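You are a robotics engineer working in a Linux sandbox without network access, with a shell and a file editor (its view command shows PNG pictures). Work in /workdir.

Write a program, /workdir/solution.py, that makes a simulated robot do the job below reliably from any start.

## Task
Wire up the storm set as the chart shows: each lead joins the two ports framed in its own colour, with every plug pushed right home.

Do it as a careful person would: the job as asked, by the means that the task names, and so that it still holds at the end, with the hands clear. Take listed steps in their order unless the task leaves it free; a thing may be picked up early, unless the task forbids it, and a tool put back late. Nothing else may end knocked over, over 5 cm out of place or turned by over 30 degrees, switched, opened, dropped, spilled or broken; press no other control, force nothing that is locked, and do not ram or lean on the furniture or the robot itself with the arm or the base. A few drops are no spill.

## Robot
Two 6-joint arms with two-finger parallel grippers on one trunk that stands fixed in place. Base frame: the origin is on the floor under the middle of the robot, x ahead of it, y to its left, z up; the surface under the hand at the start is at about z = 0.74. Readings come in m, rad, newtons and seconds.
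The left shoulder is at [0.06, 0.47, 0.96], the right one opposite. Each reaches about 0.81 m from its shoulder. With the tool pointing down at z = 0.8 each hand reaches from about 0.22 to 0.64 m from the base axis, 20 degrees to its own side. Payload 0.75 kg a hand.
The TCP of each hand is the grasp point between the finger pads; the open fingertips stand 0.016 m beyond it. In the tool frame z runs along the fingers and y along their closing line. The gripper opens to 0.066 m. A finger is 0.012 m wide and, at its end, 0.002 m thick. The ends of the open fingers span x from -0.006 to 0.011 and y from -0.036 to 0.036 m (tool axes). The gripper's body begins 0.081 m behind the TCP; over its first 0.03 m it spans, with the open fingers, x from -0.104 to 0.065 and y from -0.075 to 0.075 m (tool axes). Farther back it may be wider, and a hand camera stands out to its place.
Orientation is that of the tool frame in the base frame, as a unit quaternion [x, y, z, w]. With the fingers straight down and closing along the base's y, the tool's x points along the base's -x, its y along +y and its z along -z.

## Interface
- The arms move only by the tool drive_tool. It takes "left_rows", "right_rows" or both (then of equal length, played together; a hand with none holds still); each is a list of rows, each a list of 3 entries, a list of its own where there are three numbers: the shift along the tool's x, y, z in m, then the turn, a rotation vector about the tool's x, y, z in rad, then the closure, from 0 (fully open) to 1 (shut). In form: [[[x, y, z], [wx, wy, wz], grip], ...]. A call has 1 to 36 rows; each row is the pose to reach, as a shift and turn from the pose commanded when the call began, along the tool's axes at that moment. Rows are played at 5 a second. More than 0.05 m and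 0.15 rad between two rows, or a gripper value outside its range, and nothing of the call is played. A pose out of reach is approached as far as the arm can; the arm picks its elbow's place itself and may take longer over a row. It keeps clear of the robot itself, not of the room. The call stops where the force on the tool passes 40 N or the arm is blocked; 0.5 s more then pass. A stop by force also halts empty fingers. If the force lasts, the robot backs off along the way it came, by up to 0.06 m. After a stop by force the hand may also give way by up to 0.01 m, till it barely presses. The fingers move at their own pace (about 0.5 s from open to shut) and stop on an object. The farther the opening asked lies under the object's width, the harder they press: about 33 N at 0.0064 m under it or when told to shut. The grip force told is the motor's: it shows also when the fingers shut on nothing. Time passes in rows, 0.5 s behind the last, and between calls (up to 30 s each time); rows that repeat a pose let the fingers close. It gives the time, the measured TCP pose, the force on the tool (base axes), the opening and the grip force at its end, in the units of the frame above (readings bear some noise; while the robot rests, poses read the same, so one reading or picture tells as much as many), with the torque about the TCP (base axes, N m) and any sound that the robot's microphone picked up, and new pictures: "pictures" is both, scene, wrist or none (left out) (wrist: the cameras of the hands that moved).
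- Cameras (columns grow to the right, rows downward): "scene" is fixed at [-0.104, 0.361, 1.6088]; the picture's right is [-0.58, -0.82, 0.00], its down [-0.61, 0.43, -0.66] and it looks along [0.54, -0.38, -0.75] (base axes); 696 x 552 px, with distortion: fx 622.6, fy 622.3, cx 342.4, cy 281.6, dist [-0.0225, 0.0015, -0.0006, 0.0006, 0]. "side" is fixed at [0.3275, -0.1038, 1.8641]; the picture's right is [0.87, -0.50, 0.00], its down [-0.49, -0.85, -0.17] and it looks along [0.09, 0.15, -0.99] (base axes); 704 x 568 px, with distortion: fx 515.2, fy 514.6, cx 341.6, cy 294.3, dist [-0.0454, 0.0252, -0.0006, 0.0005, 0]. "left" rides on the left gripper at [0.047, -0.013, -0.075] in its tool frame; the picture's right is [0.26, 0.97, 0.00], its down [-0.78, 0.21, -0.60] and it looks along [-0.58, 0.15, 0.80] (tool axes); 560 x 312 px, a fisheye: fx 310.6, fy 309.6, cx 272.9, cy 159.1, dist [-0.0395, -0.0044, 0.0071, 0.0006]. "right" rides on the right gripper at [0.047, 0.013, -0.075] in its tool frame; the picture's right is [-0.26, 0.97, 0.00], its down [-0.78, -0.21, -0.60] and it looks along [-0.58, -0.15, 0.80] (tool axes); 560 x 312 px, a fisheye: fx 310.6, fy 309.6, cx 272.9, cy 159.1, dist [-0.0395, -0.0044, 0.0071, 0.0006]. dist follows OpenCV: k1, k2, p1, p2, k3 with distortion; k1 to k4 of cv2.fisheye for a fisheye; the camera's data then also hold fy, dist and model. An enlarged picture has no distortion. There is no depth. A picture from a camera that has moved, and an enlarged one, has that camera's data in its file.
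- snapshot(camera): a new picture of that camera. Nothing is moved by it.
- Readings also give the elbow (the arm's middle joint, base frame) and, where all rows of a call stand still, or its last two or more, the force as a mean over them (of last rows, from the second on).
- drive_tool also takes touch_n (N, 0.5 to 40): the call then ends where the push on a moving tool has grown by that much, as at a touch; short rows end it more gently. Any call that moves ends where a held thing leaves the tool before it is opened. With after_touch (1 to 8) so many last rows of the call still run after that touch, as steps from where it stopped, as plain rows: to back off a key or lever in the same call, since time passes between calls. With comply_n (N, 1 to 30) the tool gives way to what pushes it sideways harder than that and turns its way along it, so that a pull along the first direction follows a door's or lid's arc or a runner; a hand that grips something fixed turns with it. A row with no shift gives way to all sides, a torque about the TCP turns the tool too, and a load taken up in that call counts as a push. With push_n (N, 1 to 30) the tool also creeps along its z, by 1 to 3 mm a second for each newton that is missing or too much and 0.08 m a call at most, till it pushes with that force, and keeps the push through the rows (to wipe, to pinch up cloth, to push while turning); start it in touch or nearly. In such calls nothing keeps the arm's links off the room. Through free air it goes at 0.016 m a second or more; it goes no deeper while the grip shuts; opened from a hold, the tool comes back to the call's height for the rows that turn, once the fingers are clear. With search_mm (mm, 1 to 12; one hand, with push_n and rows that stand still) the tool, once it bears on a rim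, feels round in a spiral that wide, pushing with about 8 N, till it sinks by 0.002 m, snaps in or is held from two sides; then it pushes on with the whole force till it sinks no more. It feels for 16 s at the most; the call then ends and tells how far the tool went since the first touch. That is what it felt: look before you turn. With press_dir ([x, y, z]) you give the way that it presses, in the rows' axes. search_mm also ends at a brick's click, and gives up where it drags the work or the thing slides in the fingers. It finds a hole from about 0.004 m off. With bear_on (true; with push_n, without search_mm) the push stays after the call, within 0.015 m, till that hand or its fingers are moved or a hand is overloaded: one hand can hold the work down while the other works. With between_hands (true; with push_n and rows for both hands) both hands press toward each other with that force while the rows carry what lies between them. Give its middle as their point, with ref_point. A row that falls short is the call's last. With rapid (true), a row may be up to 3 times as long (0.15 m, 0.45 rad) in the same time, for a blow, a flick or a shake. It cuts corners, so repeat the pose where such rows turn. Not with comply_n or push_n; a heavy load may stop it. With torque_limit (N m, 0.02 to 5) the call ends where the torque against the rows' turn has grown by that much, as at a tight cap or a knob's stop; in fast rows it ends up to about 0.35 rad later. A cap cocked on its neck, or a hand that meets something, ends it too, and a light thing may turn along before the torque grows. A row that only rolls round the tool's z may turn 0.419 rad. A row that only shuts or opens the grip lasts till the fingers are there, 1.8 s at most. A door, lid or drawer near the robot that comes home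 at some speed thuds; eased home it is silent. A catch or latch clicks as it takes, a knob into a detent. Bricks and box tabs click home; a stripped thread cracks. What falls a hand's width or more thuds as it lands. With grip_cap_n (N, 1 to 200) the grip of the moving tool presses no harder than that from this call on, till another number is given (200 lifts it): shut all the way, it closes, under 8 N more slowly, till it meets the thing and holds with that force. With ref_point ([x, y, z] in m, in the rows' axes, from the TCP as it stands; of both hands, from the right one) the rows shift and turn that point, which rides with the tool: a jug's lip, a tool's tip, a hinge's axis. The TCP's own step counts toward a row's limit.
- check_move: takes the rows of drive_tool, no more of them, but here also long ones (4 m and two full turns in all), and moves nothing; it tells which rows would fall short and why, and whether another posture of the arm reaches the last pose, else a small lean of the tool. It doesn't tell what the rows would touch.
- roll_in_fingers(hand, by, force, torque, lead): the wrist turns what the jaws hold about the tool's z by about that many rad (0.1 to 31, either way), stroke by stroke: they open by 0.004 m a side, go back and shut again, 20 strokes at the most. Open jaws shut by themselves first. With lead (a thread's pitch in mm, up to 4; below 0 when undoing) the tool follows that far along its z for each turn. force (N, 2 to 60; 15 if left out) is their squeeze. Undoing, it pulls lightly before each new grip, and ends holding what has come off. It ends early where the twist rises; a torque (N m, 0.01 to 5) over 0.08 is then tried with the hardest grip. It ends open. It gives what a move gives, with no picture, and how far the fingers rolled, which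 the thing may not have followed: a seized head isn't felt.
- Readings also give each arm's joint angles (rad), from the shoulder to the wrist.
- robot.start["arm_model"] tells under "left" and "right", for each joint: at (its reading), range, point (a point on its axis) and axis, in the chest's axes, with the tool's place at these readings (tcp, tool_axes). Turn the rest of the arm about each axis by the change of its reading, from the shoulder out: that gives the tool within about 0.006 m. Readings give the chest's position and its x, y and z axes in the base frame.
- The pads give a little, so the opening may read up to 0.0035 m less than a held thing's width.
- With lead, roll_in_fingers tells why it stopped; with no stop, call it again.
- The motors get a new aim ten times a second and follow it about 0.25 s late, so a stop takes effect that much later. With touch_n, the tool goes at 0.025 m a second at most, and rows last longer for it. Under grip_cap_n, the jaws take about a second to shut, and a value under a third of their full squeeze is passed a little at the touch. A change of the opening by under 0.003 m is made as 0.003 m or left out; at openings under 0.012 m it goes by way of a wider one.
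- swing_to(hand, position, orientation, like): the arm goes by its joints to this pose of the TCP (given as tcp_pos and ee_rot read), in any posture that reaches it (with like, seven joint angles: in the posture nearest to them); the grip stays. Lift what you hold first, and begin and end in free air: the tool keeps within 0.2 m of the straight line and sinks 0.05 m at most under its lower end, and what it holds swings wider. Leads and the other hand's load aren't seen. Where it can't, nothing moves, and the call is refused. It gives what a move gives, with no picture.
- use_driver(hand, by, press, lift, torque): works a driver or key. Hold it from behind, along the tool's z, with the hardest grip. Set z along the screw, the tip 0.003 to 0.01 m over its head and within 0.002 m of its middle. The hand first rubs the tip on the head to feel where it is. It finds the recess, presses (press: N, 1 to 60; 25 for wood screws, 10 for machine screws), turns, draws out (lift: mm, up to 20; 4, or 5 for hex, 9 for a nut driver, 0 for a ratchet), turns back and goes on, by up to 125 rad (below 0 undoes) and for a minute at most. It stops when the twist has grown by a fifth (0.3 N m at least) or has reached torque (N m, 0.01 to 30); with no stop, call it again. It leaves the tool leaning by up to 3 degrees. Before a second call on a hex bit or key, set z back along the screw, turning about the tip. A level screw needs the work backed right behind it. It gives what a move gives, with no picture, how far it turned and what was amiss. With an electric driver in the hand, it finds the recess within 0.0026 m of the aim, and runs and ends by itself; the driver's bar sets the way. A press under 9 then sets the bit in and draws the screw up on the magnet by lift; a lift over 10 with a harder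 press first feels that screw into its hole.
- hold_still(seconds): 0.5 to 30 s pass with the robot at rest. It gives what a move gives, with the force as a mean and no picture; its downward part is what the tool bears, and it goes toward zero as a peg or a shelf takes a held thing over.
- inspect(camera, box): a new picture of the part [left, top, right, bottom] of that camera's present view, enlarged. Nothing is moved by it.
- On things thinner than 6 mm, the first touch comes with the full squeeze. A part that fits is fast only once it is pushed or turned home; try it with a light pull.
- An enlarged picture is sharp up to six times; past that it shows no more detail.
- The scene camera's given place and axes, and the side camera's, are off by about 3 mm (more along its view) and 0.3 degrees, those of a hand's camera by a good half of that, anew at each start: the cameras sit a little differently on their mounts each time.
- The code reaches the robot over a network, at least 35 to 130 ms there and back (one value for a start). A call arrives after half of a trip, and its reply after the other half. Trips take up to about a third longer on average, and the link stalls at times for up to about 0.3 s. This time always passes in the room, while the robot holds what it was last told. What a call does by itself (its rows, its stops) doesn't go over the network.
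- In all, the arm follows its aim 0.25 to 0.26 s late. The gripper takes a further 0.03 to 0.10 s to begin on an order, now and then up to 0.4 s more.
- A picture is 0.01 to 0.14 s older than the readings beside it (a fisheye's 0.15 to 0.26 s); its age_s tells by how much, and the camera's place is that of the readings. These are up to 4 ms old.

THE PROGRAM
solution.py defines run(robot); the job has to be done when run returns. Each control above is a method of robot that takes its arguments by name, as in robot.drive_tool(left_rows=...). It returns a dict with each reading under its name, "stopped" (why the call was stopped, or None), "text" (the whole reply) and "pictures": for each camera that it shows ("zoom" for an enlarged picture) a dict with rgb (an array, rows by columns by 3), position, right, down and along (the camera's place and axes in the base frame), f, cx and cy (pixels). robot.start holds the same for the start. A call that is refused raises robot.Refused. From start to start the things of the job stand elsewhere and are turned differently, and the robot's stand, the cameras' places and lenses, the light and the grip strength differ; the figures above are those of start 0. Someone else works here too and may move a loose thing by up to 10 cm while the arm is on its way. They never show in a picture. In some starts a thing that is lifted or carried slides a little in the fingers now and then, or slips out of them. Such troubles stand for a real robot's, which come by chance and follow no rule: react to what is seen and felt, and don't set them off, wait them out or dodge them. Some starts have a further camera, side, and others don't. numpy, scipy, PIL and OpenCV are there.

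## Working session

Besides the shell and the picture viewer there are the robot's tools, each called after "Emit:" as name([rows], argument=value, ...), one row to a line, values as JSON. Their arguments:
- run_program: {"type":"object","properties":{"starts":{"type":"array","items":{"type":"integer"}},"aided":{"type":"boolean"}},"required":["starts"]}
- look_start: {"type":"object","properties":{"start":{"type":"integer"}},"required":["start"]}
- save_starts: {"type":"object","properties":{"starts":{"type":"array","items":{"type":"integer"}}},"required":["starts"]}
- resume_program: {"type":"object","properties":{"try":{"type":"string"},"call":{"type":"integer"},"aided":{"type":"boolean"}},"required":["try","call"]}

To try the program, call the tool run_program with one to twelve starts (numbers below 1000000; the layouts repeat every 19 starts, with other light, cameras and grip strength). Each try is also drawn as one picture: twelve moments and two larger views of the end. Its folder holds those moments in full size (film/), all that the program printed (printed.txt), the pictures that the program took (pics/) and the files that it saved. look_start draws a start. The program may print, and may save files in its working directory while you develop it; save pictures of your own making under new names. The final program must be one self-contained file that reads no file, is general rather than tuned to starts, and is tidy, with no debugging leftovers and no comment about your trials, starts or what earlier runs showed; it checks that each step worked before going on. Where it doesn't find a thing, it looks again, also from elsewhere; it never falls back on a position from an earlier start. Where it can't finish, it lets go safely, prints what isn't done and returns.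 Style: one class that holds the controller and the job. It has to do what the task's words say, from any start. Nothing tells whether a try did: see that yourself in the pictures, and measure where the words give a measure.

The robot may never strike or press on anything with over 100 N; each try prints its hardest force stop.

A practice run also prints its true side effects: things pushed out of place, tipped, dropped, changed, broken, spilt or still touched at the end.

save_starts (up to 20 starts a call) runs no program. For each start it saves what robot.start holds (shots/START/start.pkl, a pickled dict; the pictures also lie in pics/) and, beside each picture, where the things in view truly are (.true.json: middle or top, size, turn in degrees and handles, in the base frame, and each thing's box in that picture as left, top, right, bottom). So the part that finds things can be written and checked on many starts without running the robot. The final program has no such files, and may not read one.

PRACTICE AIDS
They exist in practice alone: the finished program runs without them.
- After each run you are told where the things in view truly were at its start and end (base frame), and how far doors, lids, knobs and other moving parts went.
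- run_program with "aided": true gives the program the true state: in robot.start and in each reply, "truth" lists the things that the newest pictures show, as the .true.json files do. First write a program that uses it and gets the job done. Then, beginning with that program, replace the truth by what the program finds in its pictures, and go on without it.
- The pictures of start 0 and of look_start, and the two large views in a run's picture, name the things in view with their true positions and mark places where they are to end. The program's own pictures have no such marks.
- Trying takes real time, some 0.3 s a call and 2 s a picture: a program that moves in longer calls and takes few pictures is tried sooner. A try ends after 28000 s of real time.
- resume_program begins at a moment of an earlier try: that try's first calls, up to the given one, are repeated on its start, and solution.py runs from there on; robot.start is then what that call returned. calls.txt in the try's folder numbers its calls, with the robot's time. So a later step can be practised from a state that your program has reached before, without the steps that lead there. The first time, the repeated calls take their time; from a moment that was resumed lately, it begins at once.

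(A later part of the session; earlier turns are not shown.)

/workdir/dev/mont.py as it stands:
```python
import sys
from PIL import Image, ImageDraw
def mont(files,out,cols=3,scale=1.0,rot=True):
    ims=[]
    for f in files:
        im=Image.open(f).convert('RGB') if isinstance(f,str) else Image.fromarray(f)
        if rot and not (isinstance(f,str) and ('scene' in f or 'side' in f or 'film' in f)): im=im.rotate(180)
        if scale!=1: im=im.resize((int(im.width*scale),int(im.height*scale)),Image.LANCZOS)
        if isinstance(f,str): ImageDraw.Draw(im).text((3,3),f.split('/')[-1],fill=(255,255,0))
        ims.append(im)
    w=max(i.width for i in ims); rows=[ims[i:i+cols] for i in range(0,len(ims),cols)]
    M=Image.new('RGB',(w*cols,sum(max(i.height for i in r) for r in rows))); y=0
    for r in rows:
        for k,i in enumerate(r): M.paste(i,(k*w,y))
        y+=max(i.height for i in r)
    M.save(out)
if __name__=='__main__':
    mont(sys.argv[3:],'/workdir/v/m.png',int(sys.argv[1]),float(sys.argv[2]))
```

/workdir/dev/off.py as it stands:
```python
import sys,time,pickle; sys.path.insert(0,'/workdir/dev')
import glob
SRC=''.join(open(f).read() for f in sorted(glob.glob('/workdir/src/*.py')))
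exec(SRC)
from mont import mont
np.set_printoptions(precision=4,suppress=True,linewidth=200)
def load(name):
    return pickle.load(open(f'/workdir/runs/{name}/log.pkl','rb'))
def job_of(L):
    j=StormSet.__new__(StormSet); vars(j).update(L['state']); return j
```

Emit:
run_program(starts=[1012,1013,1014,1015,1016,1017,1018,1019,1020,1021,1022,1023], aided=false)

```text
start 1012: the program ran to its end; ended at 605 s after 447 calls; force stops 0; side effects: none; picture: runs/018_start1012/film.png
truly, at the start (base frame, m): yellow lead middle [0.328, 0.163, 0.743]; yellow round plug middle [0.329, 0.311, 0.747], turned 0.0 degrees; yellow round plug middle [0.327, 0.015, 0.747], turned 180.0 degrees; red lead middle [0.25, 0.117, 0.743]; red round plug middle [0.248, 0.265, 0.747], turned 1.0 degrees; red round plug middle [0.252, -0.032, 0.747], turned -179.0 degrees; white lead middle [0.358, -0.336, 0.743]; white flat plug middle [0.371, -0.161, 0.747], turned -4.0 degrees; white round plug middle [0.345, -0.511, 0.747], turned 176.0 degrees; blue lead middle [0.279, -0.318, 0.743]; blue flat plug middle [0.283, -0.13, 0.747], turned -1.0 degrees; blue round plug middle [0.275, -0.506, 0.747], turned 179.0 degrees; green lead middle [0.224, -0.25, 0.743]; green flat plug middle [0.217, -0.047, 0.747], turned 2.0 degrees; green round plug middle [0.231, -0.453, 0.747], turned -178.0 degrees; wiring chart middle [0.68, -0.05, 0.928], turned -94.0 degrees
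truly, at the end (base frame, m): yellow lead middle [0.342, 0.19, 0.764]; yellow round plug middle [0.411, 0.265, 0.78], turned -90.0 degrees; yellow round plug middle [0.411, 0.152, 0.78], turned -90.0 degrees; red lead middle [0.33, 0.048, 0.767]; red round plug middle [0.411, 0.098, 0.78], turned -90.0 degrees; red round plug middle [0.411, 0.005, 0.78], turned -90.0 degrees; white lead middle [0.333, -0.164, 0.761]; white flat plug middle [0.41, -0.055, 0.78], turned -90.0 degrees; white round plug middle [0.411, -0.26, 0.78], turned -90.0 degrees; blue lead middle [0.337, -0.237, 0.767]; blue flat plug middle [0.41, -0.105, 0.78], turned -90.0 degrees; blue round plug middle [0.411, -0.365, 0.78], turned -90.0 degrees; green lead middle [0.349, -0.315, 0.773]; green flat plug middle [0.41, -0.155, 0.78], turned -90.0 degrees; green round plug middle [0.411, -0.475, 0.78], turned -90.0 degrees
All plugs are home.

start 1013: the program ran to its end; ended at 599 s after 419 calls; force stops 0; side effects: none; picture: runs/018_start1013/film.png
truly, at the start (base frame, m): yellow lead middle [0.476, 0.351, 0.743]; yellow round plug middle [0.465, 0.499, 0.747], turned 5.0 degrees; yellow round plug middle [0.488, 0.203, 0.747], turned -176.0 degrees; red lead middle [0.4, 0.306, 0.743]; red round plug middle [0.413, 0.454, 0.747], turned -5.0 degrees; red round plug middle [0.386, 0.159, 0.747], turned 175.0 degrees; white lead middle [0.467, -0.139, 0.743]; white flat plug middle [0.441, 0.035, 0.747], turned 9.0 degrees; white round plug middle [0.493, -0.312, 0.747], turned -171.0 degrees; blue lead middle [0.391, -0.2, 0.743]; blue flat plug middle [0.402, -0.012, 0.747], turned -3.0 degrees; blue round plug middle [0.38, -0.388, 0.747], turned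 177.0 degrees; green lead middle [0.319, -0.198, 0.743]; green flat plug middle [0.332, 0.004, 0.747], turned -4.0 degrees; green round plug middle [0.307, -0.401, 0.747], turned 176.0 degrees
truly, at the end (base frame, m): yellow lead middle [0.433, 0.351, 0.77]; yellow round plug middle [0.511, 0.415, 0.78], turned -89.0 degrees; yellow round plug middle [0.511, 0.302, 0.78], turned -90.0 degrees; red lead middle [0.431, 0.194, 0.767]; red round plug middle [0.511, 0.248, 0.78], turned -90.0 degrees; red round plug middle [0.511, 0.155, 0.78], turned -90.0 degrees; white lead middle [0.433, -0.015, 0.763]; white flat plug middle [0.51, 0.095, 0.78], turned -90.0 degrees; white round plug middle [0.511, -0.11, 0.78], turned -90.0 degrees; blue lead middle [0.437, -0.086, 0.766]; blue flat plug middle [0.51, 0.045, 0.78], turned -90.0 degrees; blue round plug middle [0.511, -0.215, 0.78], turned -90.0 degrees; green lead middle [0.449, -0.165, 0.772]; green flat plug middle [0.51, -0.005, 0.78], turned -90.0 degrees; green round plug middle [0.511, -0.325, 0.78], turned -90.0 degrees
All plugs are home.

start 1014: the program ran to its end; ended at 504 s after 368 calls; force stops 0; side effects: none; picture: runs/018_start1014/film.png
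truly, at the start (base frame, m): yellow lead middle [0.458, 0.34, 0.744]; yellow round plug middle [0.512, 0.475, 0.747], turned -19.0 degrees; yellow round plug middle [0.428, 0.194, 0.747], turned 164.0 degrees; red lead middle [0.341, 0.288, 0.743]; red round plug middle [0.354, 0.436, 0.747], turned -5.0 degrees; red round plug middle [0.328, 0.14, 0.747], turned 175.0 degrees; white lead middle [0.435, -0.102, 0.743]; white flat plug middle [0.427, 0.073, 0.747], turned 3.0 degrees; white round plug middle [0.444, -0.278, 0.747], turned -177.0 degrees; blue lead middle [0.345, -0.206, 0.743]; blue flat plug middle [0.343, -0.018, 0.747], turned 0.0 degrees; blue round plug middle [0.346, -0.395, 0.747], turned -180.0 degrees; green lead middle [0.389, -0.27, 0.743]; green flat plug middle [0.406, -0.068, 0.747], turned -5.0 degrees; green round plug middle [0.372, -0.473, 0.747], turned 175.0 degrees; wiring chart middle [0.728, 0.07, 0.928], turned -102.0 degrees
truly, at the end (base frame, m): yellow lead middle [0.386, 0.321, 0.772]; yellow round plug middle [0.461, 0.365, 0.78], turned -90.0 degrees; yellow round plug middle [0.461, 0.252, 0.78], turned -90.0 degrees; red lead middle [0.381, 0.144, 0.767]; red round plug middle [0.461, 0.198, 0.78], turned -90.0 degrees; red round plug middle [0.461, 0.105, 0.78], turned -90.0 degrees; white lead middle [0.383, -0.063, 0.76]; white flat plug middle [0.461, 0.045, 0.78], turned -90.0 degrees; white round plug middle [0.461, -0.16, 0.78], turned -90.0 degrees; blue lead middle [0.387, -0.137, 0.766]; blue flat plug middle [0.46, -0.005, 0.78], turned -90.0 degrees; blue round plug middle [0.461, -0.265, 0.78], turned -90.0 degrees; green lead middle [0.4, -0.214, 0.77]; green flat plug middle [0.46, -0.055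, 0.78], turned -90.0 degrees; green round plug middle [0.461, -0.375, 0.78], turned -90.0 degrees
All plugs are home.

start 1015: the program ran to its end; ended at 537 s after 397 calls; force stops 0; side effects: none; picture: runs/018_start1015/film.png
truly, at the start (base frame, m): yellow lead middle [0.443, 0.118, 0.743]; yellow round plug middle [0.488, 0.259, 0.747], turned -18.0 degrees; yellow round plug middle [0.399, -0.024, 0.747], turned 162.0 degrees; red lead middle [0.418, 0.225, 0.743]; red round plug middle [0.461, 0.367, 0.747], turned -17.0 degrees; red round plug middle [0.374, 0.084, 0.747], turned 163.0 degrees; white lead middle [0.466, -0.23, 0.745]; white flat plug middle [0.481, -0.057, 0.747], turned -3.0 degrees; white round plug middle [0.477, -0.4, 0.747], turned -164.0 degrees; blue lead middle [0.458, -0.317, 0.743]; blue flat plug middle [0.456, -0.131, 0.747], turned -1.0 degrees; blue round plug middle [0.463, -0.504, 0.747], turned -177.0 degrees; green lead middle [0.364, -0.274, 0.743]; green flat plug middle [0.356, -0.071, 0.747], turned 2.0 degrees; green round plug middle [0.372, -0.477, 0.747], turned -178.0 degrees
truly, at the end (base frame, m): yellow lead middle [0.433, 0.251, 0.769]; yellow round plug middle [0.511, 0.315, 0.78], turned -90.0 degrees; yellow round plug middle [0.511, 0.202, 0.78], turned -90.0 degrees; red lead middle [0.431, 0.095, 0.767]; red round plug middle [0.511, 0.148, 0.78], turned -90.0 degrees; red round plug middle [0.511, 0.055, 0.78], turned -90.0 degrees; white lead middle [0.435, -0.116, 0.759]; white flat plug middle [0.51, -0.005, 0.78], turned -90.0 degrees; white round plug middle [0.511, -0.21, 0.78], turned -89.0 degrees; blue lead middle [0.438, -0.187, 0.765]; blue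 flat plug middle [0.51, -0.055, 0.78], turned -90.0 degrees; blue round plug middle [0.511, -0.315, 0.78], turned -90.0 degrees; green lead middle [0.449, -0.264, 0.772]; green flat plug middle [0.51, -0.105, 0.78], turned -90.0 degrees; green round plug middle [0.511, -0.425, 0.78], turned -90.0 degrees
All plugs are home.

start 1016: the program ran to its end; ended at 534 s after 387 calls; force stops 0; side effects: none; picture: runs/018_start1016/film.png
truly, at the start (base frame, m): yellow lead middle [0.42, 0.273, 0.743]; yellow round plug middle [0.444, 0.418, 0.747], turned -5.0 degrees; yellow round plug middle [0.397, 0.129, 0.747], turned 176.0 degrees; red lead middle [0.425, 0.284, 0.744]; red round plug middle [0.377, 0.425, 0.747], turned 17.0 degrees; red round plug middle [0.466, 0.141, 0.747], turned -169.0 degrees; white lead middle [0.474, -0.182, 0.743]; white flat plug middle [0.484, -0.006, 0.747], turned -3.0 degrees; white round plug middle [0.465, -0.357, 0.747], turned 177.0 degrees; blue lead middle [0.417, -0.177, 0.743]; blue flat plug middle [0.419, 0.011, 0.747], turned -1.0 degrees; blue round plug middle [0.415, -0.365, 0.747], turned 179.0 degrees; green lead middle [0.369, -0.289, 0.743]; green flat plug middle [0.361, -0.086, 0.747], turned 2.0 degrees; green round plug middle [0.377, -0.492, 0.747], turned -178.0 degrees; wiring chart middle [0.735, 0.039, 0.928], turned -94.0 degrees
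truly, at the end (base frame, m): yellow lead middle [0.433, 0.312, 0.766]; yellow round plug middle [0.511, 0.365, 0.78], turned -90.0 degrees; yellow round plug middle [0.511, 0.252, 0.78], turned -90.0 degrees; red lead middle [0.43, 0.153, 0.766]; red round plug middle [0.511, 0.198, 0.78], turned -90.0 degrees; red round plug middle [0.511, 0.105, 0.78], turned -89.0 degrees; white lead middle [0.433, -0.064, 0.764]; white flat plug middle [0.511, 0.045, 0.78], turned -90.0 degrees; white round plug middle [0.511, -0.16, 0.78], turned -90.0 degrees; blue lead middle [0.438, -0.138, 0.764]; blue flat plug middle [0.51, -0.005, 0.78], turned -90.0 degrees; blue round plug middle [0.51, -0.265, 0.78], turned -89.0 degrees; green lead middle [0.449, -0.214, 0.773]; green flat plug middle [0.51, -0.055, 0.78], turned -90.0 degrees; green round plug middle [0.511, -0.375, 0.78], turned -90.0 degrees
All plugs are home.

start 1017: the program ran to its end; ended at 524 s after 374 calls; force stops 0; side effects: none; picture: runs/018_start1017/film.png
truly, at the start (base frame, m): yellow lead middle [0.425, 0.292, 0.744]; yellow round plug middle [0.438, 0.441, 0.747], turned -2.0 degrees; yellow round plug middle [0.428, 0.145, 0.747], turned 178.0 degrees; red lead middle [0.391, 0.196, 0.743]; red round plug middle [0.439, 0.336, 0.747], turned -19.0 degrees; red round plug middle [0.343, 0.055, 0.747], turned 161.0 degrees; white lead middle [0.403, -0.178, 0.743]; white flat plug middle [0.423, -0.004, 0.747], turned -7.0 degrees; white round plug middle [0.383, -0.353, 0.747], turned 175.0 degrees; blue lead middle [0.365, -0.213, 0.743]; blue flat plug middle [0.333, -0.03, 0.747], turned 17.0 degrees; blue round plug middle [0.372, -0.401, 0.747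], turned -177.0 degrees; green lead middle [0.308, -0.289, 0.743]; green flat plug middle [0.292, -0.088, 0.747], turned -1.0 degrees; green round plug middle [0.33, -0.49, 0.747], turned -170.0 degrees
truly, at the end (base frame, m): yellow lead middle [0.383, 0.305, 0.768]; yellow round plug middle [0.461, 0.365, 0.78], turned -90.0 degrees; yellow round plug middle [0.461, 0.252, 0.78], turned -90.0 degrees; red lead middle [0.385, 0.138, 0.765]; red round plug middle [0.461, 0.198, 0.78], turned -90.0 degrees; red round plug middle [0.461, 0.105, 0.78], turned -91.0 degrees; white lead middle [0.383, -0.065, 0.76]; white flat plug middle [0.46, 0.044, 0.78], turned -88.0 degrees; white round plug middle [0.461, -0.16, 0.78], turned -90.0 degrees; blue lead middle [0.387, -0.137, 0.765]; blue flat plug middle [0.46, -0.005, 0.78], turned -90.0 degrees; blue round plug middle [0.461, -0.265, 0.78], turned -90.0 degrees; green lead middle [0.4, -0.215, 0.772]; green flat plug middle [0.46, -0.055, 0.78], turned -90.0 degrees; green round plug middle [0.461, -0.375, 0.78], turned -90.0 degrees
All plugs are home.

start 1018: the program ran to its end; ended at 532 s after 397 calls; force stops 0; side effects: none; picture: runs/018_start1018/film.png
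truly, at the start (base frame, m): yellow lead middle [0.384, 0.29, 0.743]; yellow round plug middle [0.437, 0.427, 0.747], turned -17.0 degrees; yellow round plug middle [0.34, 0.151, 0.747], turned 169.0 degrees; red lead middle [0.395, 0.34, 0.744]; red round plug middle [0.361, 0.484, 0.747], turned 12.0 degrees; red round plug middle [0.426, 0.195, 0.747], turned -169.0 degrees; white lead middle [0.43, -0.102, 0.743]; white flat plug middle [0.448, 0.074, 0.747], turned -7.0 degrees; white round plug middle [0.42, -0.278, 0.747], turned 177.0 degrees; blue lead middle [0.449, -0.29, 0.743]; blue flat plug middle [0.453, -0.104, 0.747], turned 2.0 degrees; blue round plug middle [0.443, -0.477, 0.747], turned 179.0 degrees; green lead middle [0.343, -0.213, 0.743]; green flat plug middle [0.356, -0.01, 0.747], turned -4.0 degrees; green round plug middle [0.329, -0.416, 0.747], turned 176.0 degrees; wiring chart middle [0.709, -0.072, 0.928], turned -106.0 degrees
truly, at the end (base frame, m): yellow lead middle [0.383, 0.301, 0.769]; yellow round plug middle [0.461, 0.365, 0.78], turned -90.0 degrees; yellow round plug middle [0.461, 0.252, 0.78], turned -90.0 degrees; red lead middle [0.381, 0.143, 0.767]; red round plug middle [0.461, 0.198, 0.78], turned -90.0 degrees; red round plug middle [0.461, 0.105, 0.78], turned -90.0 degrees; white lead middle [0.383, -0.064, 0.762]; white flat plug middle [0.46, 0.045, 0.78], turned -90.0 degrees; white round plug middle [0.461, -0.16, 0.78], turned -90.0 degrees; blue lead middle [0.394, -0.142, 0.769]; blue flat plug middle [0.46, -0.005, 0.78], turned -90.0 degrees; blue round plug middle [0.46, -0.265, 0.78], turned -90.0 degrees; green lead middle [0.4, -0.212, 0.766]; green flat plug middle [0.46, -0.055, 0.78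], turned -90.0 degrees; green round plug middle [0.461, -0.375, 0.78], turned -91.0 degrees
All plugs are home.

start 1019: the program ran to its end; ended at 405 s after 313 calls; force stops 0; side effects: none; picture: runs/018_start1019/film.png
truly, at the start (base frame, m): yellow lead middle [0.381, 0.174, 0.743]; yellow round plug middle [0.343, 0.318, 0.747], turned 15.0 degrees; yellow round plug middle [0.419, 0.031, 0.747], turned -165.0 degrees; red lead middle [0.318, 0.251, 0.743]; red round plug middle [0.325, 0.399, 0.747], turned -3.0 degrees; red round plug middle [0.311, 0.103, 0.747], turned 177.0 degrees; white lead middle [0.411, -0.224, 0.743]; white flat plug middle [0.399, -0.049, 0.747], turned 4.0 degrees; white round plug middle [0.424, -0.399, 0.747], turned -176.0 degrees; blue lead middle [0.36, -0.283, 0.743]; blue flat plug middle [0.345, -0.096, 0.747], turned 5.0 degrees; blue round plug middle [0.375, -0.471, 0.747], turned -176.0 degrees; green lead middle [0.263, -0.12, 0.743]; green flat plug middle [0.264, 0.083, 0.747], turned 0.0 degrees; green round plug middle [0.262, -0.323, 0.747], turned 180.0 degrees; wiring chart middle [0.734, 0.049, 0.928], turned -88.0 degrees
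truly, at the end (base frame, m): yellow lead middle [0.383, 0.252, 0.769]; yellow round plug middle [0.461, 0.315, 0.78], turned -90.0 degrees; yellow round plug middle [0.461, 0.202, 0.78], turned -90.0 degrees; red lead middle [0.381, 0.094, 0.768]; red round plug middle [0.461, 0.148, 0.78], turned -90.0 degrees; red round plug middle [0.461, 0.055, 0.78], turned -90.0 degrees; white lead middle [0.383, -0.113, 0.762]; white flat plug middle [0.46, -0.005, 0.78], turned -90.0 degrees; white round plug middle [0.46, -0.21, 0.781], turned -90.0 degrees; blue lead middle [0.387, -0.188, 0.767]; blue flat plug middle [0.46, -0.055, 0.78], turned -90.0 degrees; blue round plug middle [0.461, -0.315, 0.78], turned -90.0 degrees; green lead middle [0.399, -0.264, 0.773]; green flat plug middle [0.46, -0.105, 0.78], turned -90.0 degrees; green round plug middle [0.461, -0.425, 0.78], turned -90.0 degrees
All plugs are home.

start 1020: the program ran to its end; ended at 490 s after 358 calls; force stops 0; side effects: none; picture: runs/018_start1020/film.png
truly, at the start (base frame, m): yellow lead middle [0.379, 0.212, 0.743]; yellow round plug middle [0.414, 0.356, 0.747], turned -14.0 degrees; yellow round plug middle [0.344, 0.068, 0.747], turned 166.0 degrees; red lead middle [0.305, 0.107, 0.743]; red round plug middle [0.333, 0.252, 0.747], turned -11.0 degrees; red round plug middle [0.276, -0.039, 0.747], turned 169.0 degrees; white lead middle [0.446, -0.319, 0.743]; white flat plug middle [0.448, -0.144, 0.747], turned -1.0 degrees; white round plug middle [0.444, -0.495, 0.747], turned 179.0 degrees; blue lead middle [0.409, -0.192, 0.743]; blue flat plug middle [0.414, -0.004, 0.747], turned -2.0 degrees; blue round plug middle [0.403, -0.38, 0.747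], turned 178.0 degrees; green lead middle [0.29, -0.32, 0.743]; green flat plug middle [0.277, -0.117, 0.747], turned 3.0 degrees; green round plug middle [0.302, -0.523, 0.747], turned -177.0 degrees
truly, at the end (base frame, m): yellow lead middle [0.383, 0.251, 0.769]; yellow round plug middle [0.461, 0.315, 0.78], turned -90.0 degrees; yellow round plug middle [0.461, 0.202, 0.78], turned -90.0 degrees; red lead middle [0.381, 0.093, 0.767]; red round plug middle [0.461, 0.148, 0.78], turned -90.0 degrees; red round plug middle [0.46, 0.055, 0.779], turned -91.0 degrees; white lead middle [0.384, -0.114, 0.76]; white flat plug middle [0.46, -0.005, 0.78], turned -90.0 degrees; white round plug middle [0.461, -0.21, 0.78], turned -90.0 degrees; blue lead middle [0.387, -0.187, 0.765]; blue flat plug middle [0.46, -0.055, 0.78], turned -90.0 degrees; blue round plug middle [0.461, -0.315, 0.78], turned -90.0 degrees; green lead middle [0.399, -0.265, 0.772]; green flat plug middle [0.46, -0.106, 0.78], turned -90.0 degrees; green round plug middle [0.461, -0.425, 0.78], turned -90.0 degrees
All plugs are home.

start 1021: the program ran to its end; ended at 661 s after 474 calls; force stops 0; side effects: none; picture: runs/018_start1021/film.png
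truly, at the start (base frame, m): yellow lead middle [0.421, 0.262, 0.743]; yellow round plug middle [0.443, 0.408, 0.747], turned -8.0 degrees; yellow round plug middle [0.4, 0.115, 0.747], turned 172.0 degrees; red lead middle [0.422, 0.348, 0.744]; red round plug middle [0.423, 0.496, 0.747], turned 1.0 degrees; red round plug middle [0.429, 0.2, 0.747], turned -179.0 degrees; white lead middle [0.477, -0.115, 0.743]; white flat plug middle [0.486, 0.06, 0.747], turned -3.0 degrees; white round plug middle [0.469, -0.29, 0.747], turned 177.0 degrees; blue lead middle [0.419, -0.213, 0.743]; blue flat plug middle [0.38, -0.029, 0.747], turned 12.0 degrees; blue round plug middle [0.458, -0.397, 0.747], turned -168.0 degrees; green lead middle [0.358, -0.159, 0.743]; green flat plug middle [0.327, 0.041, 0.747], turned 9.0 degrees; green round plug middle [0.39, -0.36, 0.747], turned -171.0 degrees
truly, at the end (base frame, m): yellow lead middle [0.433, 0.352, 0.769]; yellow round plug middle [0.511, 0.415, 0.78], turned -90.0 degrees; yellow round plug middle [0.511, 0.302, 0.78], turned -90.0 degrees; red lead middle [0.43, 0.203, 0.766]; red round plug middle [0.511, 0.248, 0.78], turned -90.0 degrees; red round plug middle [0.511, 0.155, 0.78], turned -90.0 degrees; white lead middle [0.433, -0.013, 0.762]; white flat plug middle [0.511, 0.095, 0.78], turned -90.0 degrees; white round plug middle [0.511, -0.11, 0.78], turned -90.0 degrees; blue lead middle [0.437, -0.087, 0.767]; blue flat plug middle [0.51, 0.045, 0.78], turned -90.0 degrees; blue round plug middle [0.511, -0.215, 0.78], turned -90.0 degrees; green lead middle [0.449, -0.165, 0.773]; green flat plug middle [0.51, -0.005, 0.78], turned -89.0 degrees; green round plug middle [0.511, -0.325,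 0.78], turned -90.0 degrees
All plugs are home.

start 1022: the program ran to its end; ended at 640 s after 480 calls; force stops 1, the hardest at 40 N; side effects: none; picture: runs/018_start1022/film.png
truly, at the start (base frame, m): yellow lead middle [0.42, 0.329, 0.743]; yellow round plug middle [0.414, 0.477, 0.747], turned 3.0 degrees; yellow round plug middle [0.427, 0.181, 0.747], turned -177.0 degrees; red lead middle [0.365, 0.246, 0.743]; red round plug middle [0.318, 0.386, 0.747], turned 18.0 degrees; red round plug middle [0.411, 0.105, 0.747], turned -162.0 degrees; white lead middle [0.413, -0.138, 0.743]; white flat plug middle [0.4, 0.037, 0.747], turned 4.0 degrees; white round plug middle [0.426, -0.313, 0.747], turned -176.0 degrees; blue lead middle [0.334, -0.13, 0.743]; blue flat plug middle [0.341, 0.058, 0.747], turned -2.0 degrees; blue round plug middle [0.327, -0.318, 0.747], turned 178.0 degrees; green lead middle [0.31, -0.234, 0.743]; green flat plug middle [0.289, -0.032, 0.747], turned 6.0 degrees; green round plug middle [0.331, -0.436, 0.747], turned -174.0 degrees
truly, at the end (base frame, m): yellow lead middle [0.386, 0.352, 0.76]; yellow round plug middle [0.461, 0.415, 0.78], turned -90.0 degrees; yellow round plug middle [0.461, 0.302, 0.78], turned -90.0 degrees; red lead middle [0.391, 0.19, 0.76]; red round plug middle [0.461, 0.248, 0.78], turned -90.0 degrees; red round plug middle [0.461, 0.155, 0.78], turned -90.0 degrees; white lead middle [0.383, -0.013, 0.761]; white flat plug middle [0.46, 0.095, 0.78], turned -90.0 degrees; white round plug middle [0.461, -0.11, 0.78], turned -89.0 degrees; blue lead middle [0.387, -0.088, 0.767]; blue flat plug middle [0.46, 0.045, 0.78], turned -89.0 degrees; blue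 round plug middle [0.461, -0.215, 0.78], turned -90.0 degrees; green lead middle [0.399, -0.164, 0.77]; green flat plug middle [0.46, -0.005, 0.78], turned -90.0 degrees; green round plug middle [0.461, -0.325, 0.78], turned -90.0 degrees
Setback: stopped in row 4 (left hand): the force on the tool passed its limit at 40 N (the readings are from after the stop); the commanded pose is now the measured one
All plugs are home.

start 1023: the program ran to its end; ended at 561 s after 392 calls; force stops 0; side effects: none; picture: runs/018_start1023/film.png
truly, at the start (base frame, m): yellow lead middle [0.442, 0.293, 0.743]; yellow round plug middle [0.442, 0.441, 0.747], turned 0.0 degrees; yellow round plug middle [0.443, 0.145, 0.747], turned -180.0 degrees; red lead middle [0.367, 0.349, 0.743]; red round plug middle [0.374, 0.497, 0.747], turned -3.0 degrees; red round plug middle [0.359, 0.201, 0.747], turned 177.0 degrees; white lead middle [0.447, -0.161, 0.744]; white flat plug middle [0.483, 0.008, 0.747], turned -8.0 degrees; white round plug middle [0.418, -0.331, 0.747], turned 178.0 degrees; blue lead middle [0.455, -0.14, 0.743]; blue flat plug middle [0.422, 0.046, 0.747], turned 10.0 degrees; blue round plug middle [0.488, -0.325, 0.747], turned -170.0 degrees; green lead middle [0.329, -0.159, 0.743]; green flat plug middle [0.342, 0.044, 0.747], turned -4.0 degrees; green round plug middle [0.315, -0.362, 0.747], turned 176.0 degrees
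truly, at the end (base frame, m): yellow lead middle [0.433, 0.352, 0.769]; yellow round plug middle [0.511, 0.415, 0.78], turned -90.0 degrees; yellow round plug middle [0.511, 0.302, 0.78], turned -90.0 degrees; red lead middle [0.431, 0.193, 0.767]; red round plug middle [0.511, 0.248, 0.78], turned -90.0 degrees; red round plug middle [0.511, 0.155, 0.78], turned -90.0 degrees; white lead middle [0.433, -0.014, 0.763]; white flat plug middle [0.51, 0.095, 0.78], turned -90.0 degrees; white round plug middle [0.511, -0.11, 0.78], turned -90.0 degrees; blue lead middle [0.438, -0.087, 0.764]; blue flat plug middle [0.51, 0.045, 0.78], turned -90.0 degrees; blue round plug middle [0.511, -0.215, 0.78], turned -90.0 degrees; green lead middle [0.449, -0.164, 0.772]; green flat plug middle [0.51, -0.005, 0.78], turned -90.0 degrees; green round plug middle [0.511, -0.325, 0.78], turned -90.0 degrees
All plugs are home.
```

View /workdir/runs/018_start1022/film.png

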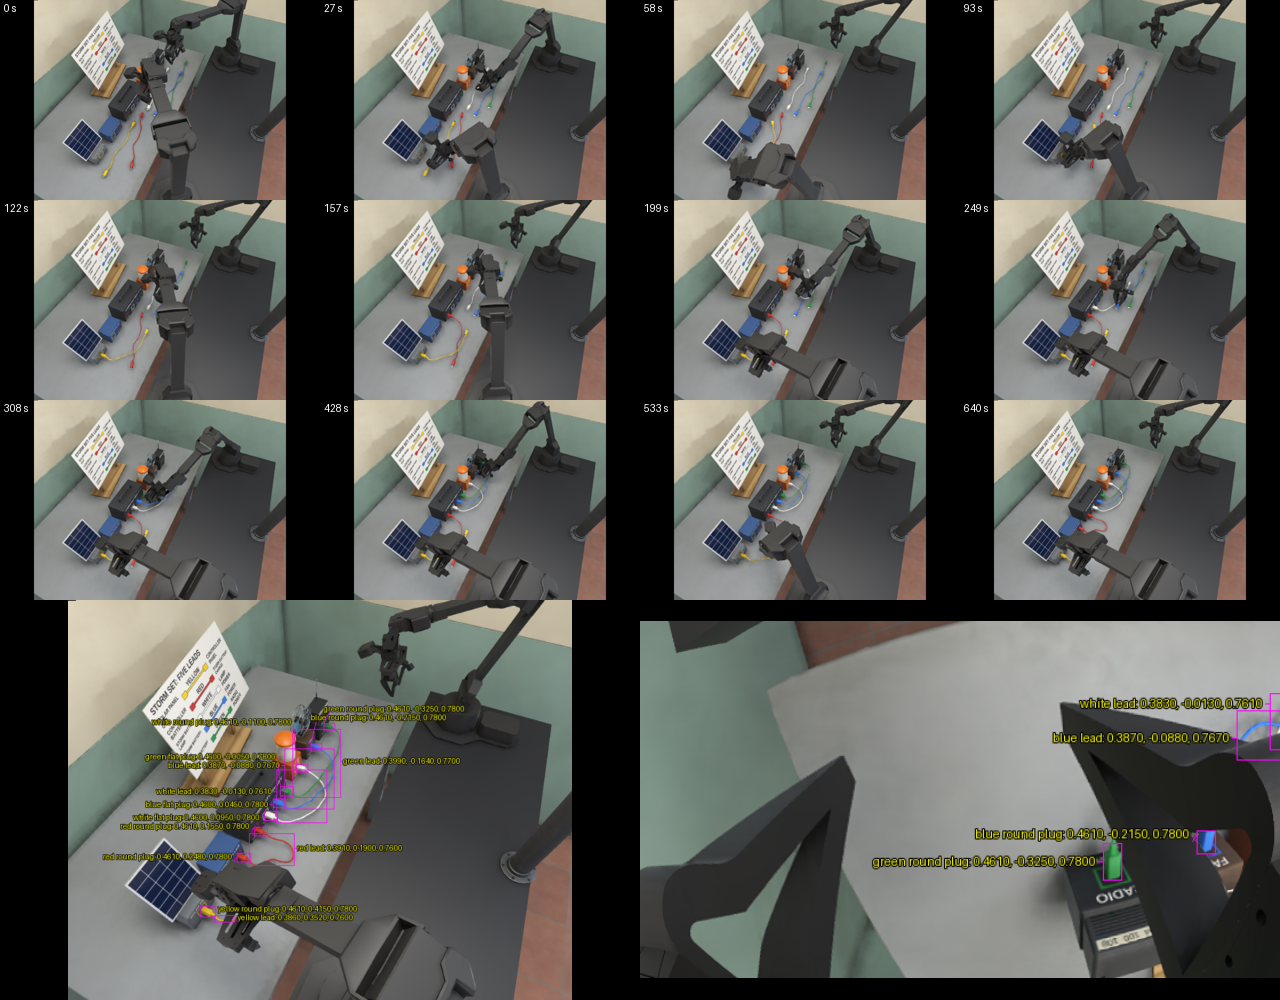

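```bash
cd /workdir && cp solution.py solution_018.py && cp -r src src_018 && cat dev/pics.py dev/replay.py && ls runs/018_start1022/pics | wc -l && awk '{printf "%s:%s:%s ", $1,$2,substr($4,1,1)}' runs/018_start1022/calls.txt
```

```text
import sys,glob,cv2,numpy as np
sys.path.insert(0,'/workdir/dev')
from mont import mont
d='/workdir/runs/%s/pics/'%sys.argv[1]; sc=float(sys.argv[3]); cols=int(sys.argv[4])
want=set()
for part in sys.argv[2].split(','):
    a,_,b=part.partition('-'); want|=set(range(int(a),int(b or a)+1))
ims=[]
for f in sorted(glob.glob(d+'*_zoom.png')):
    n=int(f.split('/')[-1].split('_')[0])
    if n in want:
        im=cv2.imread(f)[:,:,::-1].copy(); im=cv2.resize(im,(560,560))[::-1,::-1].copy(); cv2.putText(im,str(n),(5,40),0,1.4,(255,255,0),3); ims.append(im[::-1,::-1].copy())
print(len(ims)); mont(ims,'/workdir/v/show.png',cols,sc)
exec(open('/workdir/dev/off.py').read())
import json,os
def pics(run):
    out=[]
    for f in sorted(glob.glob('/workdir/runs/%s/pics/*_zoom.png'%run)):
        d=json.load(open(f[:-3]+'json')); d['rgb']=cv2.imread(f)[:,:,::-1].copy(); d['n']=int(os.path.basename(f).split('_')[0]); out.append(d)
    return out
class Rob:
    class Refused(Exception): pass
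    def __init__(s,start,P): s.start=start; s.P=P; s.i=0
    def inspect(s,camera,box): s.i+=1; return dict(pictures=dict(zoom=s.P[s.i-1]))
class Rep(StormSet):
    def swing(s,*a): pass
    def play(s,*a,**k): pass
    def travel(s,*a): pass
def replay(run):
    f='/workdir/runs/%s/rep.pkl'%run; P=pics(run)
    start=pickle.load(open('/workdir/shots/%s/start.pkl'%run.split('start')[1],'rb'))
    j=Rep(Rob(start,P))
    if os.path.exists(f): vars(j).update(pickle.load(open(f,'rb')))
    else:
        j.start_map(j.find_ports()); pickle.dump({k:v for k,v in vars(j).items() if k!='robot'},open(f,'wb'))
    def view(n,hand):
        j.robot.i=[p['n'] for p in P].index(n); return j.look(hand)
    return j,view
280
1:1.4:s 2:2.9:s 3:3.6:d 4:3.7:i 5:3.9:i 6:6.8:d 7:6.8:i 8:6.9:i 9:8.8:d 10:8.8:i 11:8.9:i 12:10.8:d 13:10.8:i 14:10.9:i 15:12.8:d 16:12.8:i 17:12.9:i 18:16.5:d 19:16.5:i 20:16.7:i 21:20.6:d 22:20.7:i 23:20.9:i 24:26.6:d 25:26.7:i 26:26.8:i 27:28.7:d 28:28.7:i 29:28.9:i 30:30.8:d 31:30.9:i 32:31.0:i 33:34.1:d 34:34.1:i 35:35.8:d 36:35.9:i 37:37.4:d 38:37.5:i 39:38.9:d 40:39.0:i 41:46.4:d 42:46.5:i 43:50.5:d 44:50.6:i 45:51.6:d 46:53.0:d 47:54.1:d 48:55.9:d 49:56.0:i 50:58.2:d 51:59.6:d 52:60.3:d 53:61.5:d 54:63.3:d 55:66.9:d 56:67.0:i 57:71.5:d 58:71.5:i 59:72.7:d 60:74.1:d 61:75.3:d 62:77.0:d 63:80.6:d 64:82.4:d 65:82.5:i 66:84.5:d 67:84.6:i 68:85.9:d 69:86.7:d 70:87.5:d 71:88.5:d 72:89.4:d 73:90.4:d 74:91.4:d 75:92.3:d 76:93.3:d 77:94.1:d 78:95.2:d 79:97.0:d 80:97.1:i 81:101.4:d 82:101.5:i 83:104.7:d 84:104.8:i 85:106.2:d 86:107.6:d 87:108.8:d 88:110.5:d 89:112.9:d 90:114.4:d 91:115.2:d 92:116.4:d 93:118.1:d 94:121.6:d 95:121.7:i 96:127.4:d 97:127.4:i 98:128.6:d 99:130.0:d 100:131.2:d 101:132.9:d 102:139.3:d 103:141.1:d 104:141.2:i 105:143.2:d 106:143.2:i 107:144.5:d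 108:145.3:d 109:146.3:d 110:147.2:d 111:148.2:d 112:149.2:d 113:150.2:d 114:151.0:d 115:152.0:d 116:153.8:d 117:153.8:i 118:157.4:d 119:157.4:i 120:161.8:d 121:161.9:i 122:162.9:d 123:164.2:d 124:165.4:d 125:167.2:d 126:167.3:i 127:172.4:d 128:173.8:d 129:174.5:d 130:175.5:d 131:177.3:d 132:180.9:d 133:181.0:i 134:185.0:d 135:185.1:i 136:186.1:d 137:187.5:d 138:188.7:d 139:189.7:d 140:190.8:d 141:192.6:d 142:192.7:i 143:199.1:d 144:200.7:d 145:201.4:d 146:202.4:d 147:204.2:d 148:206.6:d 149:206.7:i 150:211.2:d 151:211.3:i 152:212.3:d 153:213.7:d 154:214.9:d 155:215.9:d 156:217.0:d 157:218.8:d 158:221.0:d 159:222.8:d 160:222.8:i 161:224.5:d 162:224.6:i 163:225.9:d 164:227.0:d 165:227.8:d 166:228.8:d 167:229.8:d 168:230.8:d 169:231.7:d 170:232.5:d 171:234.3:d 172:236.1:d 173:236.2:i 174:239.3:d 175:239.4:i 176:243.9:d 177:244.0:i 178:245.0:d 179:246.4:d 180:247.5:d 181:249.3:d 182:254.1:d 183:255.9:d 184:255.9:i 185:258.0:d 186:258.1:i 187:259.4:d 188:260.2:d 189:260.9:d 190:261.9:d 191:262.9:d 192:264.4:d 193:264.5:i 194:266.6:d 195:266.6:i 196:268.0:d 197:268.8:d 198:269.6:d 199:270.5:d 200:271.5:d 201:272.4:d 202:273.4:d 203:274.4:d 204:275.6:d 205:276.3:d 206:277.5:d 207:279.3:d 208:279.3:i 209:282.9:d 210:283.7:s 211:284.8:d 212:284.9:i 213:287.4:d 214:287.5:i 215:292.6:d 216:292.7:i 217:293.7:d 218:295.0:d 219:296.2:d 220:298.0:d 221:303.4:d 222:305.3:d 223:305.4:i 224:307.1:d 225:307.2:i 226:308.4:d 227:309.3:d 228:310.1:d 229:311.1:d 230:312.1:d 231:313.0:d 232:314.0:d 233:314.8:d 234:315.9:d 235:317.7:d 236:317.8:i 237:320.8:d 238:320.9:i 239:325.0:d 240:325.1:i 241:326.3:d 242:327.7:d 243:328.9:d 244:330.6:d 245:334.0:d 246:335.8:d 247:335.9:i 248:337.9:d 249:338.0:i 250:339.3:d 251:340.2:d 252:341.0:d 253:342.0:d 254:342.9:d 255:343.9:d 256:344.9:d 257:345.6:d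 258:347.0:d 259:348.8:d 260:348.9:i 261:352.3:d 262:352.3:i 263:356.4:d 264:356.5:i 265:357.5:d 266:359.0:d 267:360.2:d 268:362.0:d 269:362.1:i 270:364.4:d 271:365.8:d 272:366.5:d 273:367.5:d 274:369.3:d 275:372.9:d 276:373.0:i 277:377.2:d 278:377.3:i 279:378.3:d 280:379.7:d 281:380.8:d 282:382.6:d 283:386.2:d 284:388.0:d 285:388.0:i 286:389.8:d 287:389.9:i 288:391.2:d 289:391.9:d 290:392.9:d 291:393.9:d 292:394.9:d 293:395.8:d 294:396.8:d 295:397.8:d 296:398.5:d 297:400.1:d 298:401.9:d 299:401.9:i 300:406.2:d 301:406.2:i 302:410.5:d 303:410.6:i 304:411.6:d 305:412.9:d 306:414.1:d 307:415.9:d 308:419.5:d 309:421.3:d 310:421.3:i 311:423.2:d 312:423.3:i 313:424.6:d 314:425.4:d 315:426.1:d 316:427.1:d 317:428.1:d 318:429.1:d 319:430.0:d 320:430.8:d 321:432.4:d 322:434.2:d 323:434.2:i 324:438.3:d 325:438.4:i 326:442.6:d 327:442.7:i 328:443.7:d 329:445.0:d 330:446.2:d 331:447.9:d 332:448.0:i 333:451.5:d 334:452.9:d 335:453.7:d 336:454.9:d 337:456.7:d 338:460.1:d 339:460.1:i 340:464.0:d 341:464.1:i 342:465.2:d 343:466.6:d 344:467.7:d 345:469.5:d 346:469.6:i 347:472.5:d 348:473.8:d 349:474.6:d 350:475.8:d 351:477.5:d 352:481.2:d 353:481.2:i 354:486.3:d 355:486.4:i 356:487.4:d 357:488.7:d 358:489.6:d 359:494.7:d 360:495.5:s 361:496.6:d 362:496.7:i 363:496.8:i 364:498.6:d 365:498.7:i 366:498.8:i 367:500.6:d 368:500.7:i 369:500.8:i 370:502.6:d 371:502.7:i 372:502.8:i 373:507.1:d 374:507.1:i 375:511.0:d 376:511.1:i 377:512.2:d 378:513.6:d 379:514.8:d 380:516.5:d 381:516.6:i 382:519.2:d 383:520.8:d 384:521.6:d 385:522.7:d 386:524.5:d 387:527.9:d 388:528.0:i 389:533.1:d 390:533.2:i 391:534.2:d 392:535.5:d 393:536.7:d 394:538.5:d 395:545.3:d 396:547.0:d 397:547.1:i 398:549.0:d 399:549.0:i 400:550.2:d 401:550.9:d 402:551.7:d 403:552.6:d 404:553.6:d 405:554.6:d 406:555.6:d 407:556.5:d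 408:557.3:d 409:558.5:d 410:560.2:d 411:560.3:i 412:564.4:d 413:564.5:i 414:564.5:i 415:566.4:d 416:566.5:i 417:566.6:i 418:568.4:d 419:568.5:i 420:568.6:i 421:570.4:d 422:570.5:i 423:570.6:i 424:575.6:d 425:575.7:i 426:575.8:i 427:577.6:d 428:577.7:i 429:577.8:i 430:579.6:d 431:579.6:i 432:579.7:i 433:581.6:d 434:581.6:i 435:581.7:i 436:586.4:d 437:586.5:i 438:590.2:d 439:590.3:i 440:591.3:d 441:592.6:d 442:593.8:d 443:595.6:d 444:598.2:d 445:599.9:d 446:600.0:i 447:601.8:d 448:601.8:i 449:603.0:d 450:603.7:d 451:604.7:d 452:605.7:d 453:606.6:d 454:607.6:d 455:608.6:d 456:609.4:d 457:610.7:d 458:612.5:d 459:612.6:i 460:617.0:d 461:617.1:i 462:619.4:d 463:619.5:i 464:621.6:d 465:621.6:i 466:623.6:d 467:623.7:i 468:627.5:d 469:627.7:i 470:629.8:d 471:629.8:i 472:631.6:d 473:631.7:i 474:633.8:d 475:633.8:i 476:635.7:d 477:635.8:i 478:638.0:d 479:638.1:i 480:640.1:d 
```

```bash
cd /workdir && ls runs/018_start1022/pics | grep png | sed -n 75,110p | tr '\n' ' '; python3 dev/pics.py 018_start1022 325-362,374-390 0.6 4
```

```text
306_zoom.png 313_zoom.png 315_zoom.png 323_zoom.png 325_zoom.png 337_zoom.png 340_zoom.png 342_zoom.png 349_zoom.png 351_zoom.png 363_zoom.png 365_zoom.png 367_zoom.png 372_zoom.png 380_zoom.png 382_zoom.png 387_zoom.png 395_zoom.png 397_zoom.png 404_zoom.png 405_zoom.png 407_zoom.png 408_zoom.png 410_zoom.png 411_zoom.png 414_zoom.png 415_zoom.png 417_zoom.png 419_zoom.png 424_zoom.png 431_zoom.png 434_zoom.png 441_zoom.png 443_zoom.png 455_zoom.png 458_zoom.png 9
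```

View /workdir/v/show.png

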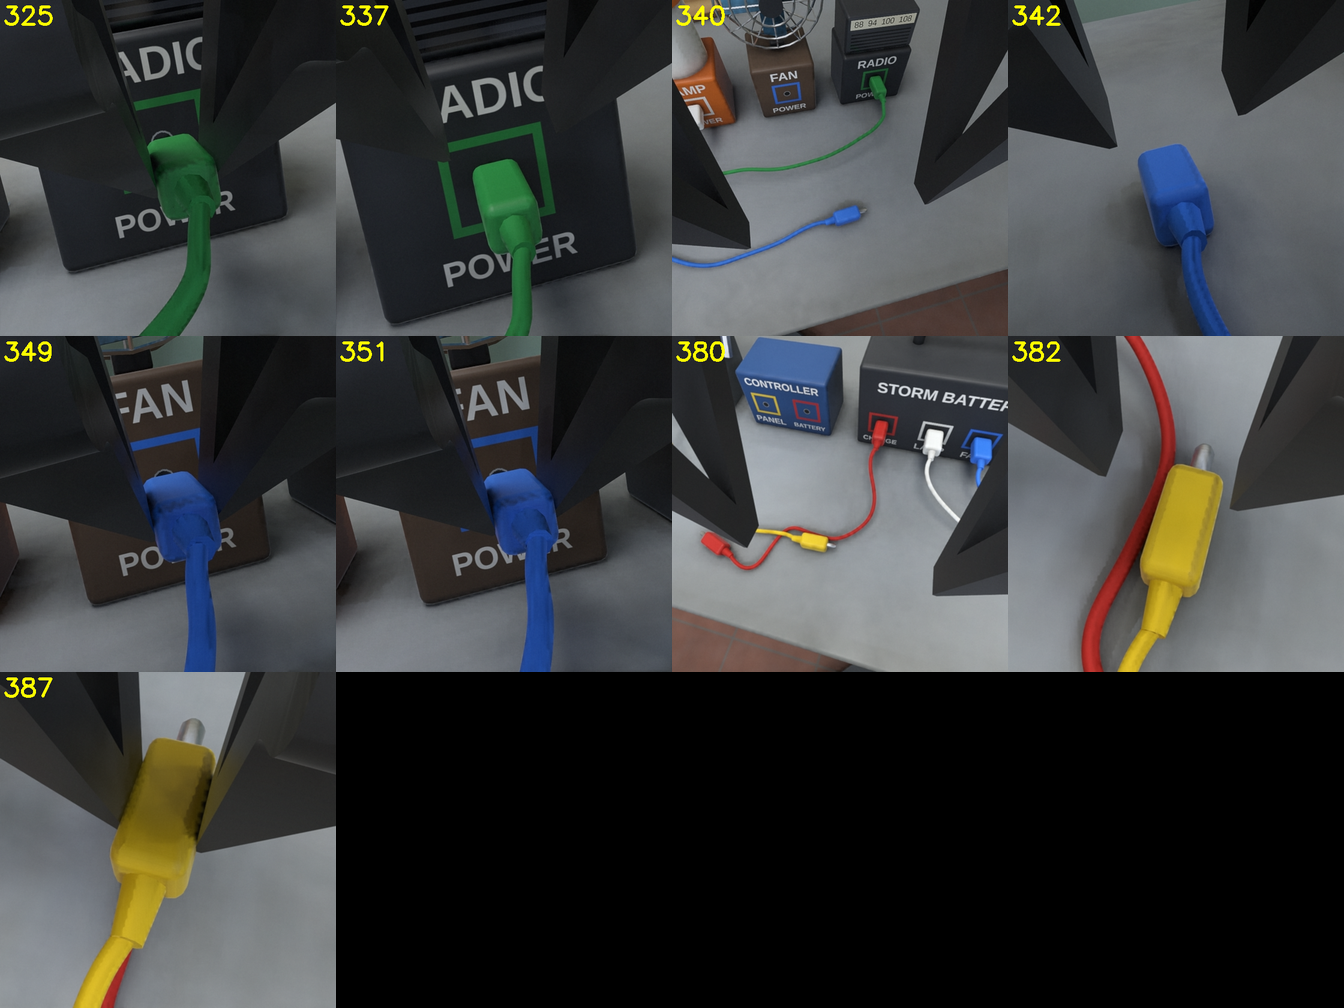

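```bash
cd /workdir && python3 dev/pics.py 018_start1022 395-434 0.6 4
```

```text
15
```

View /workdir/v/show.png

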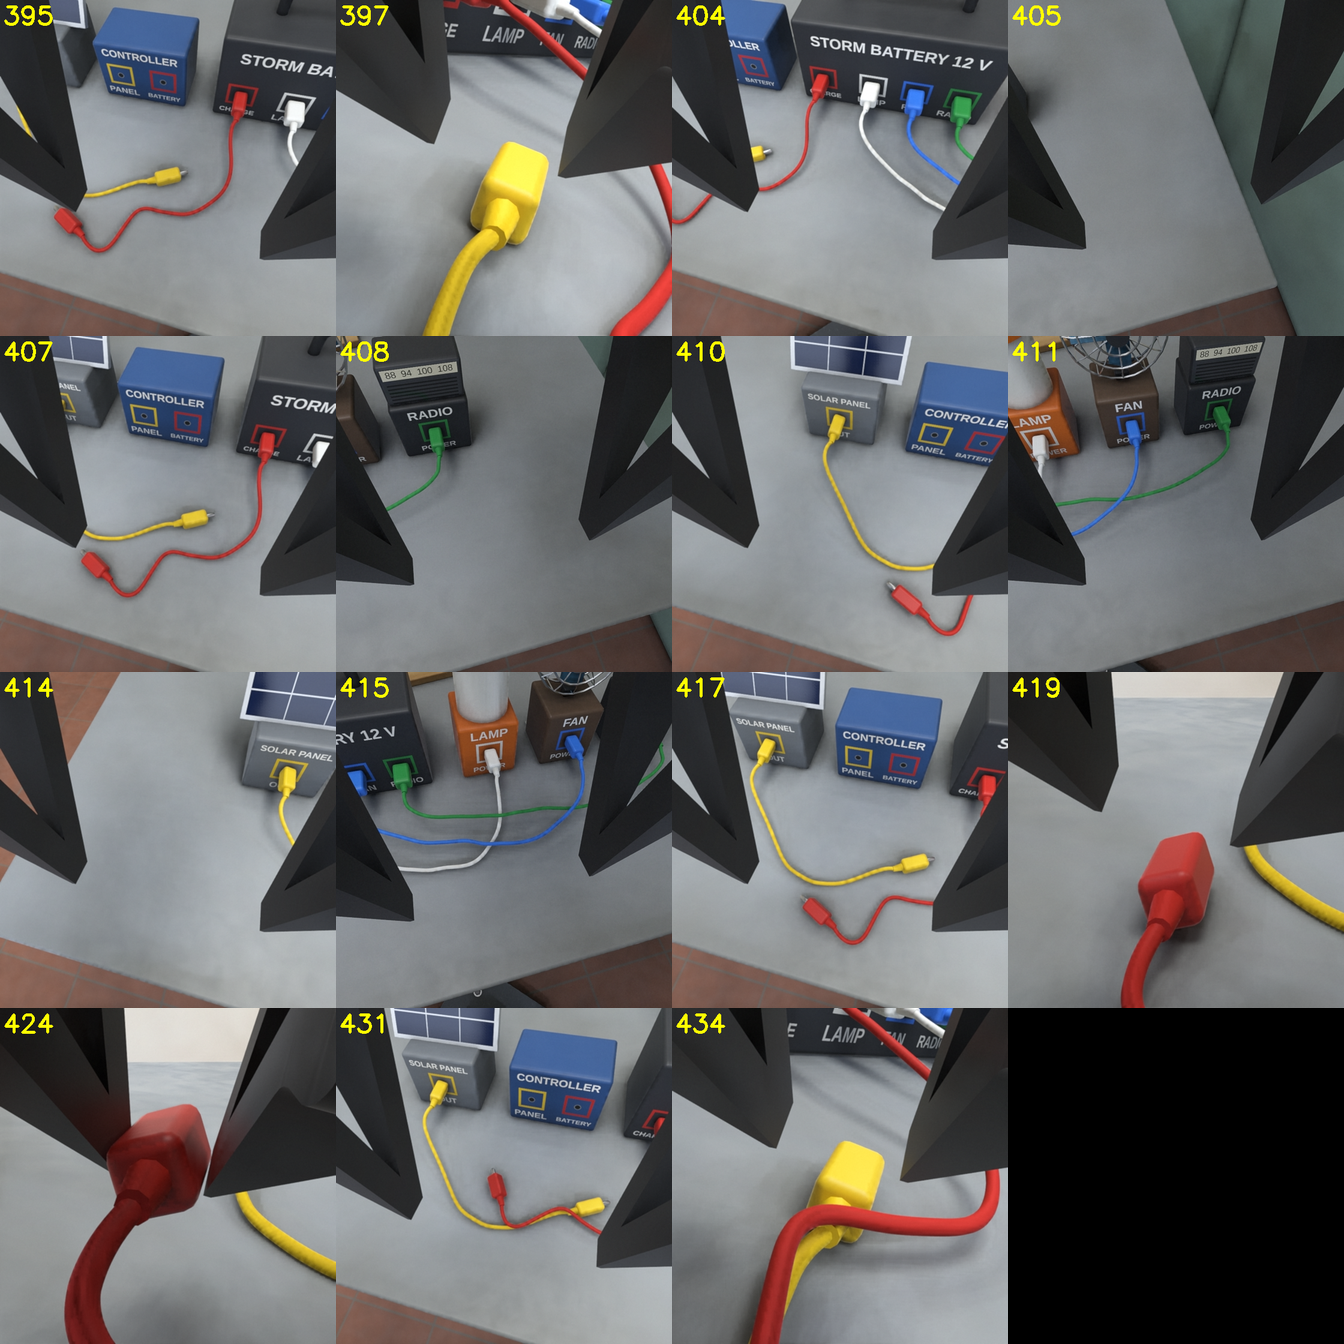

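Emit:
save_starts(starts=[1022])

```text
shots/1022: start.pkl, pics/000_scene.true.json, pics/000_right.true.json, pics/000_left.true.json, pics/000_side.true.json
```

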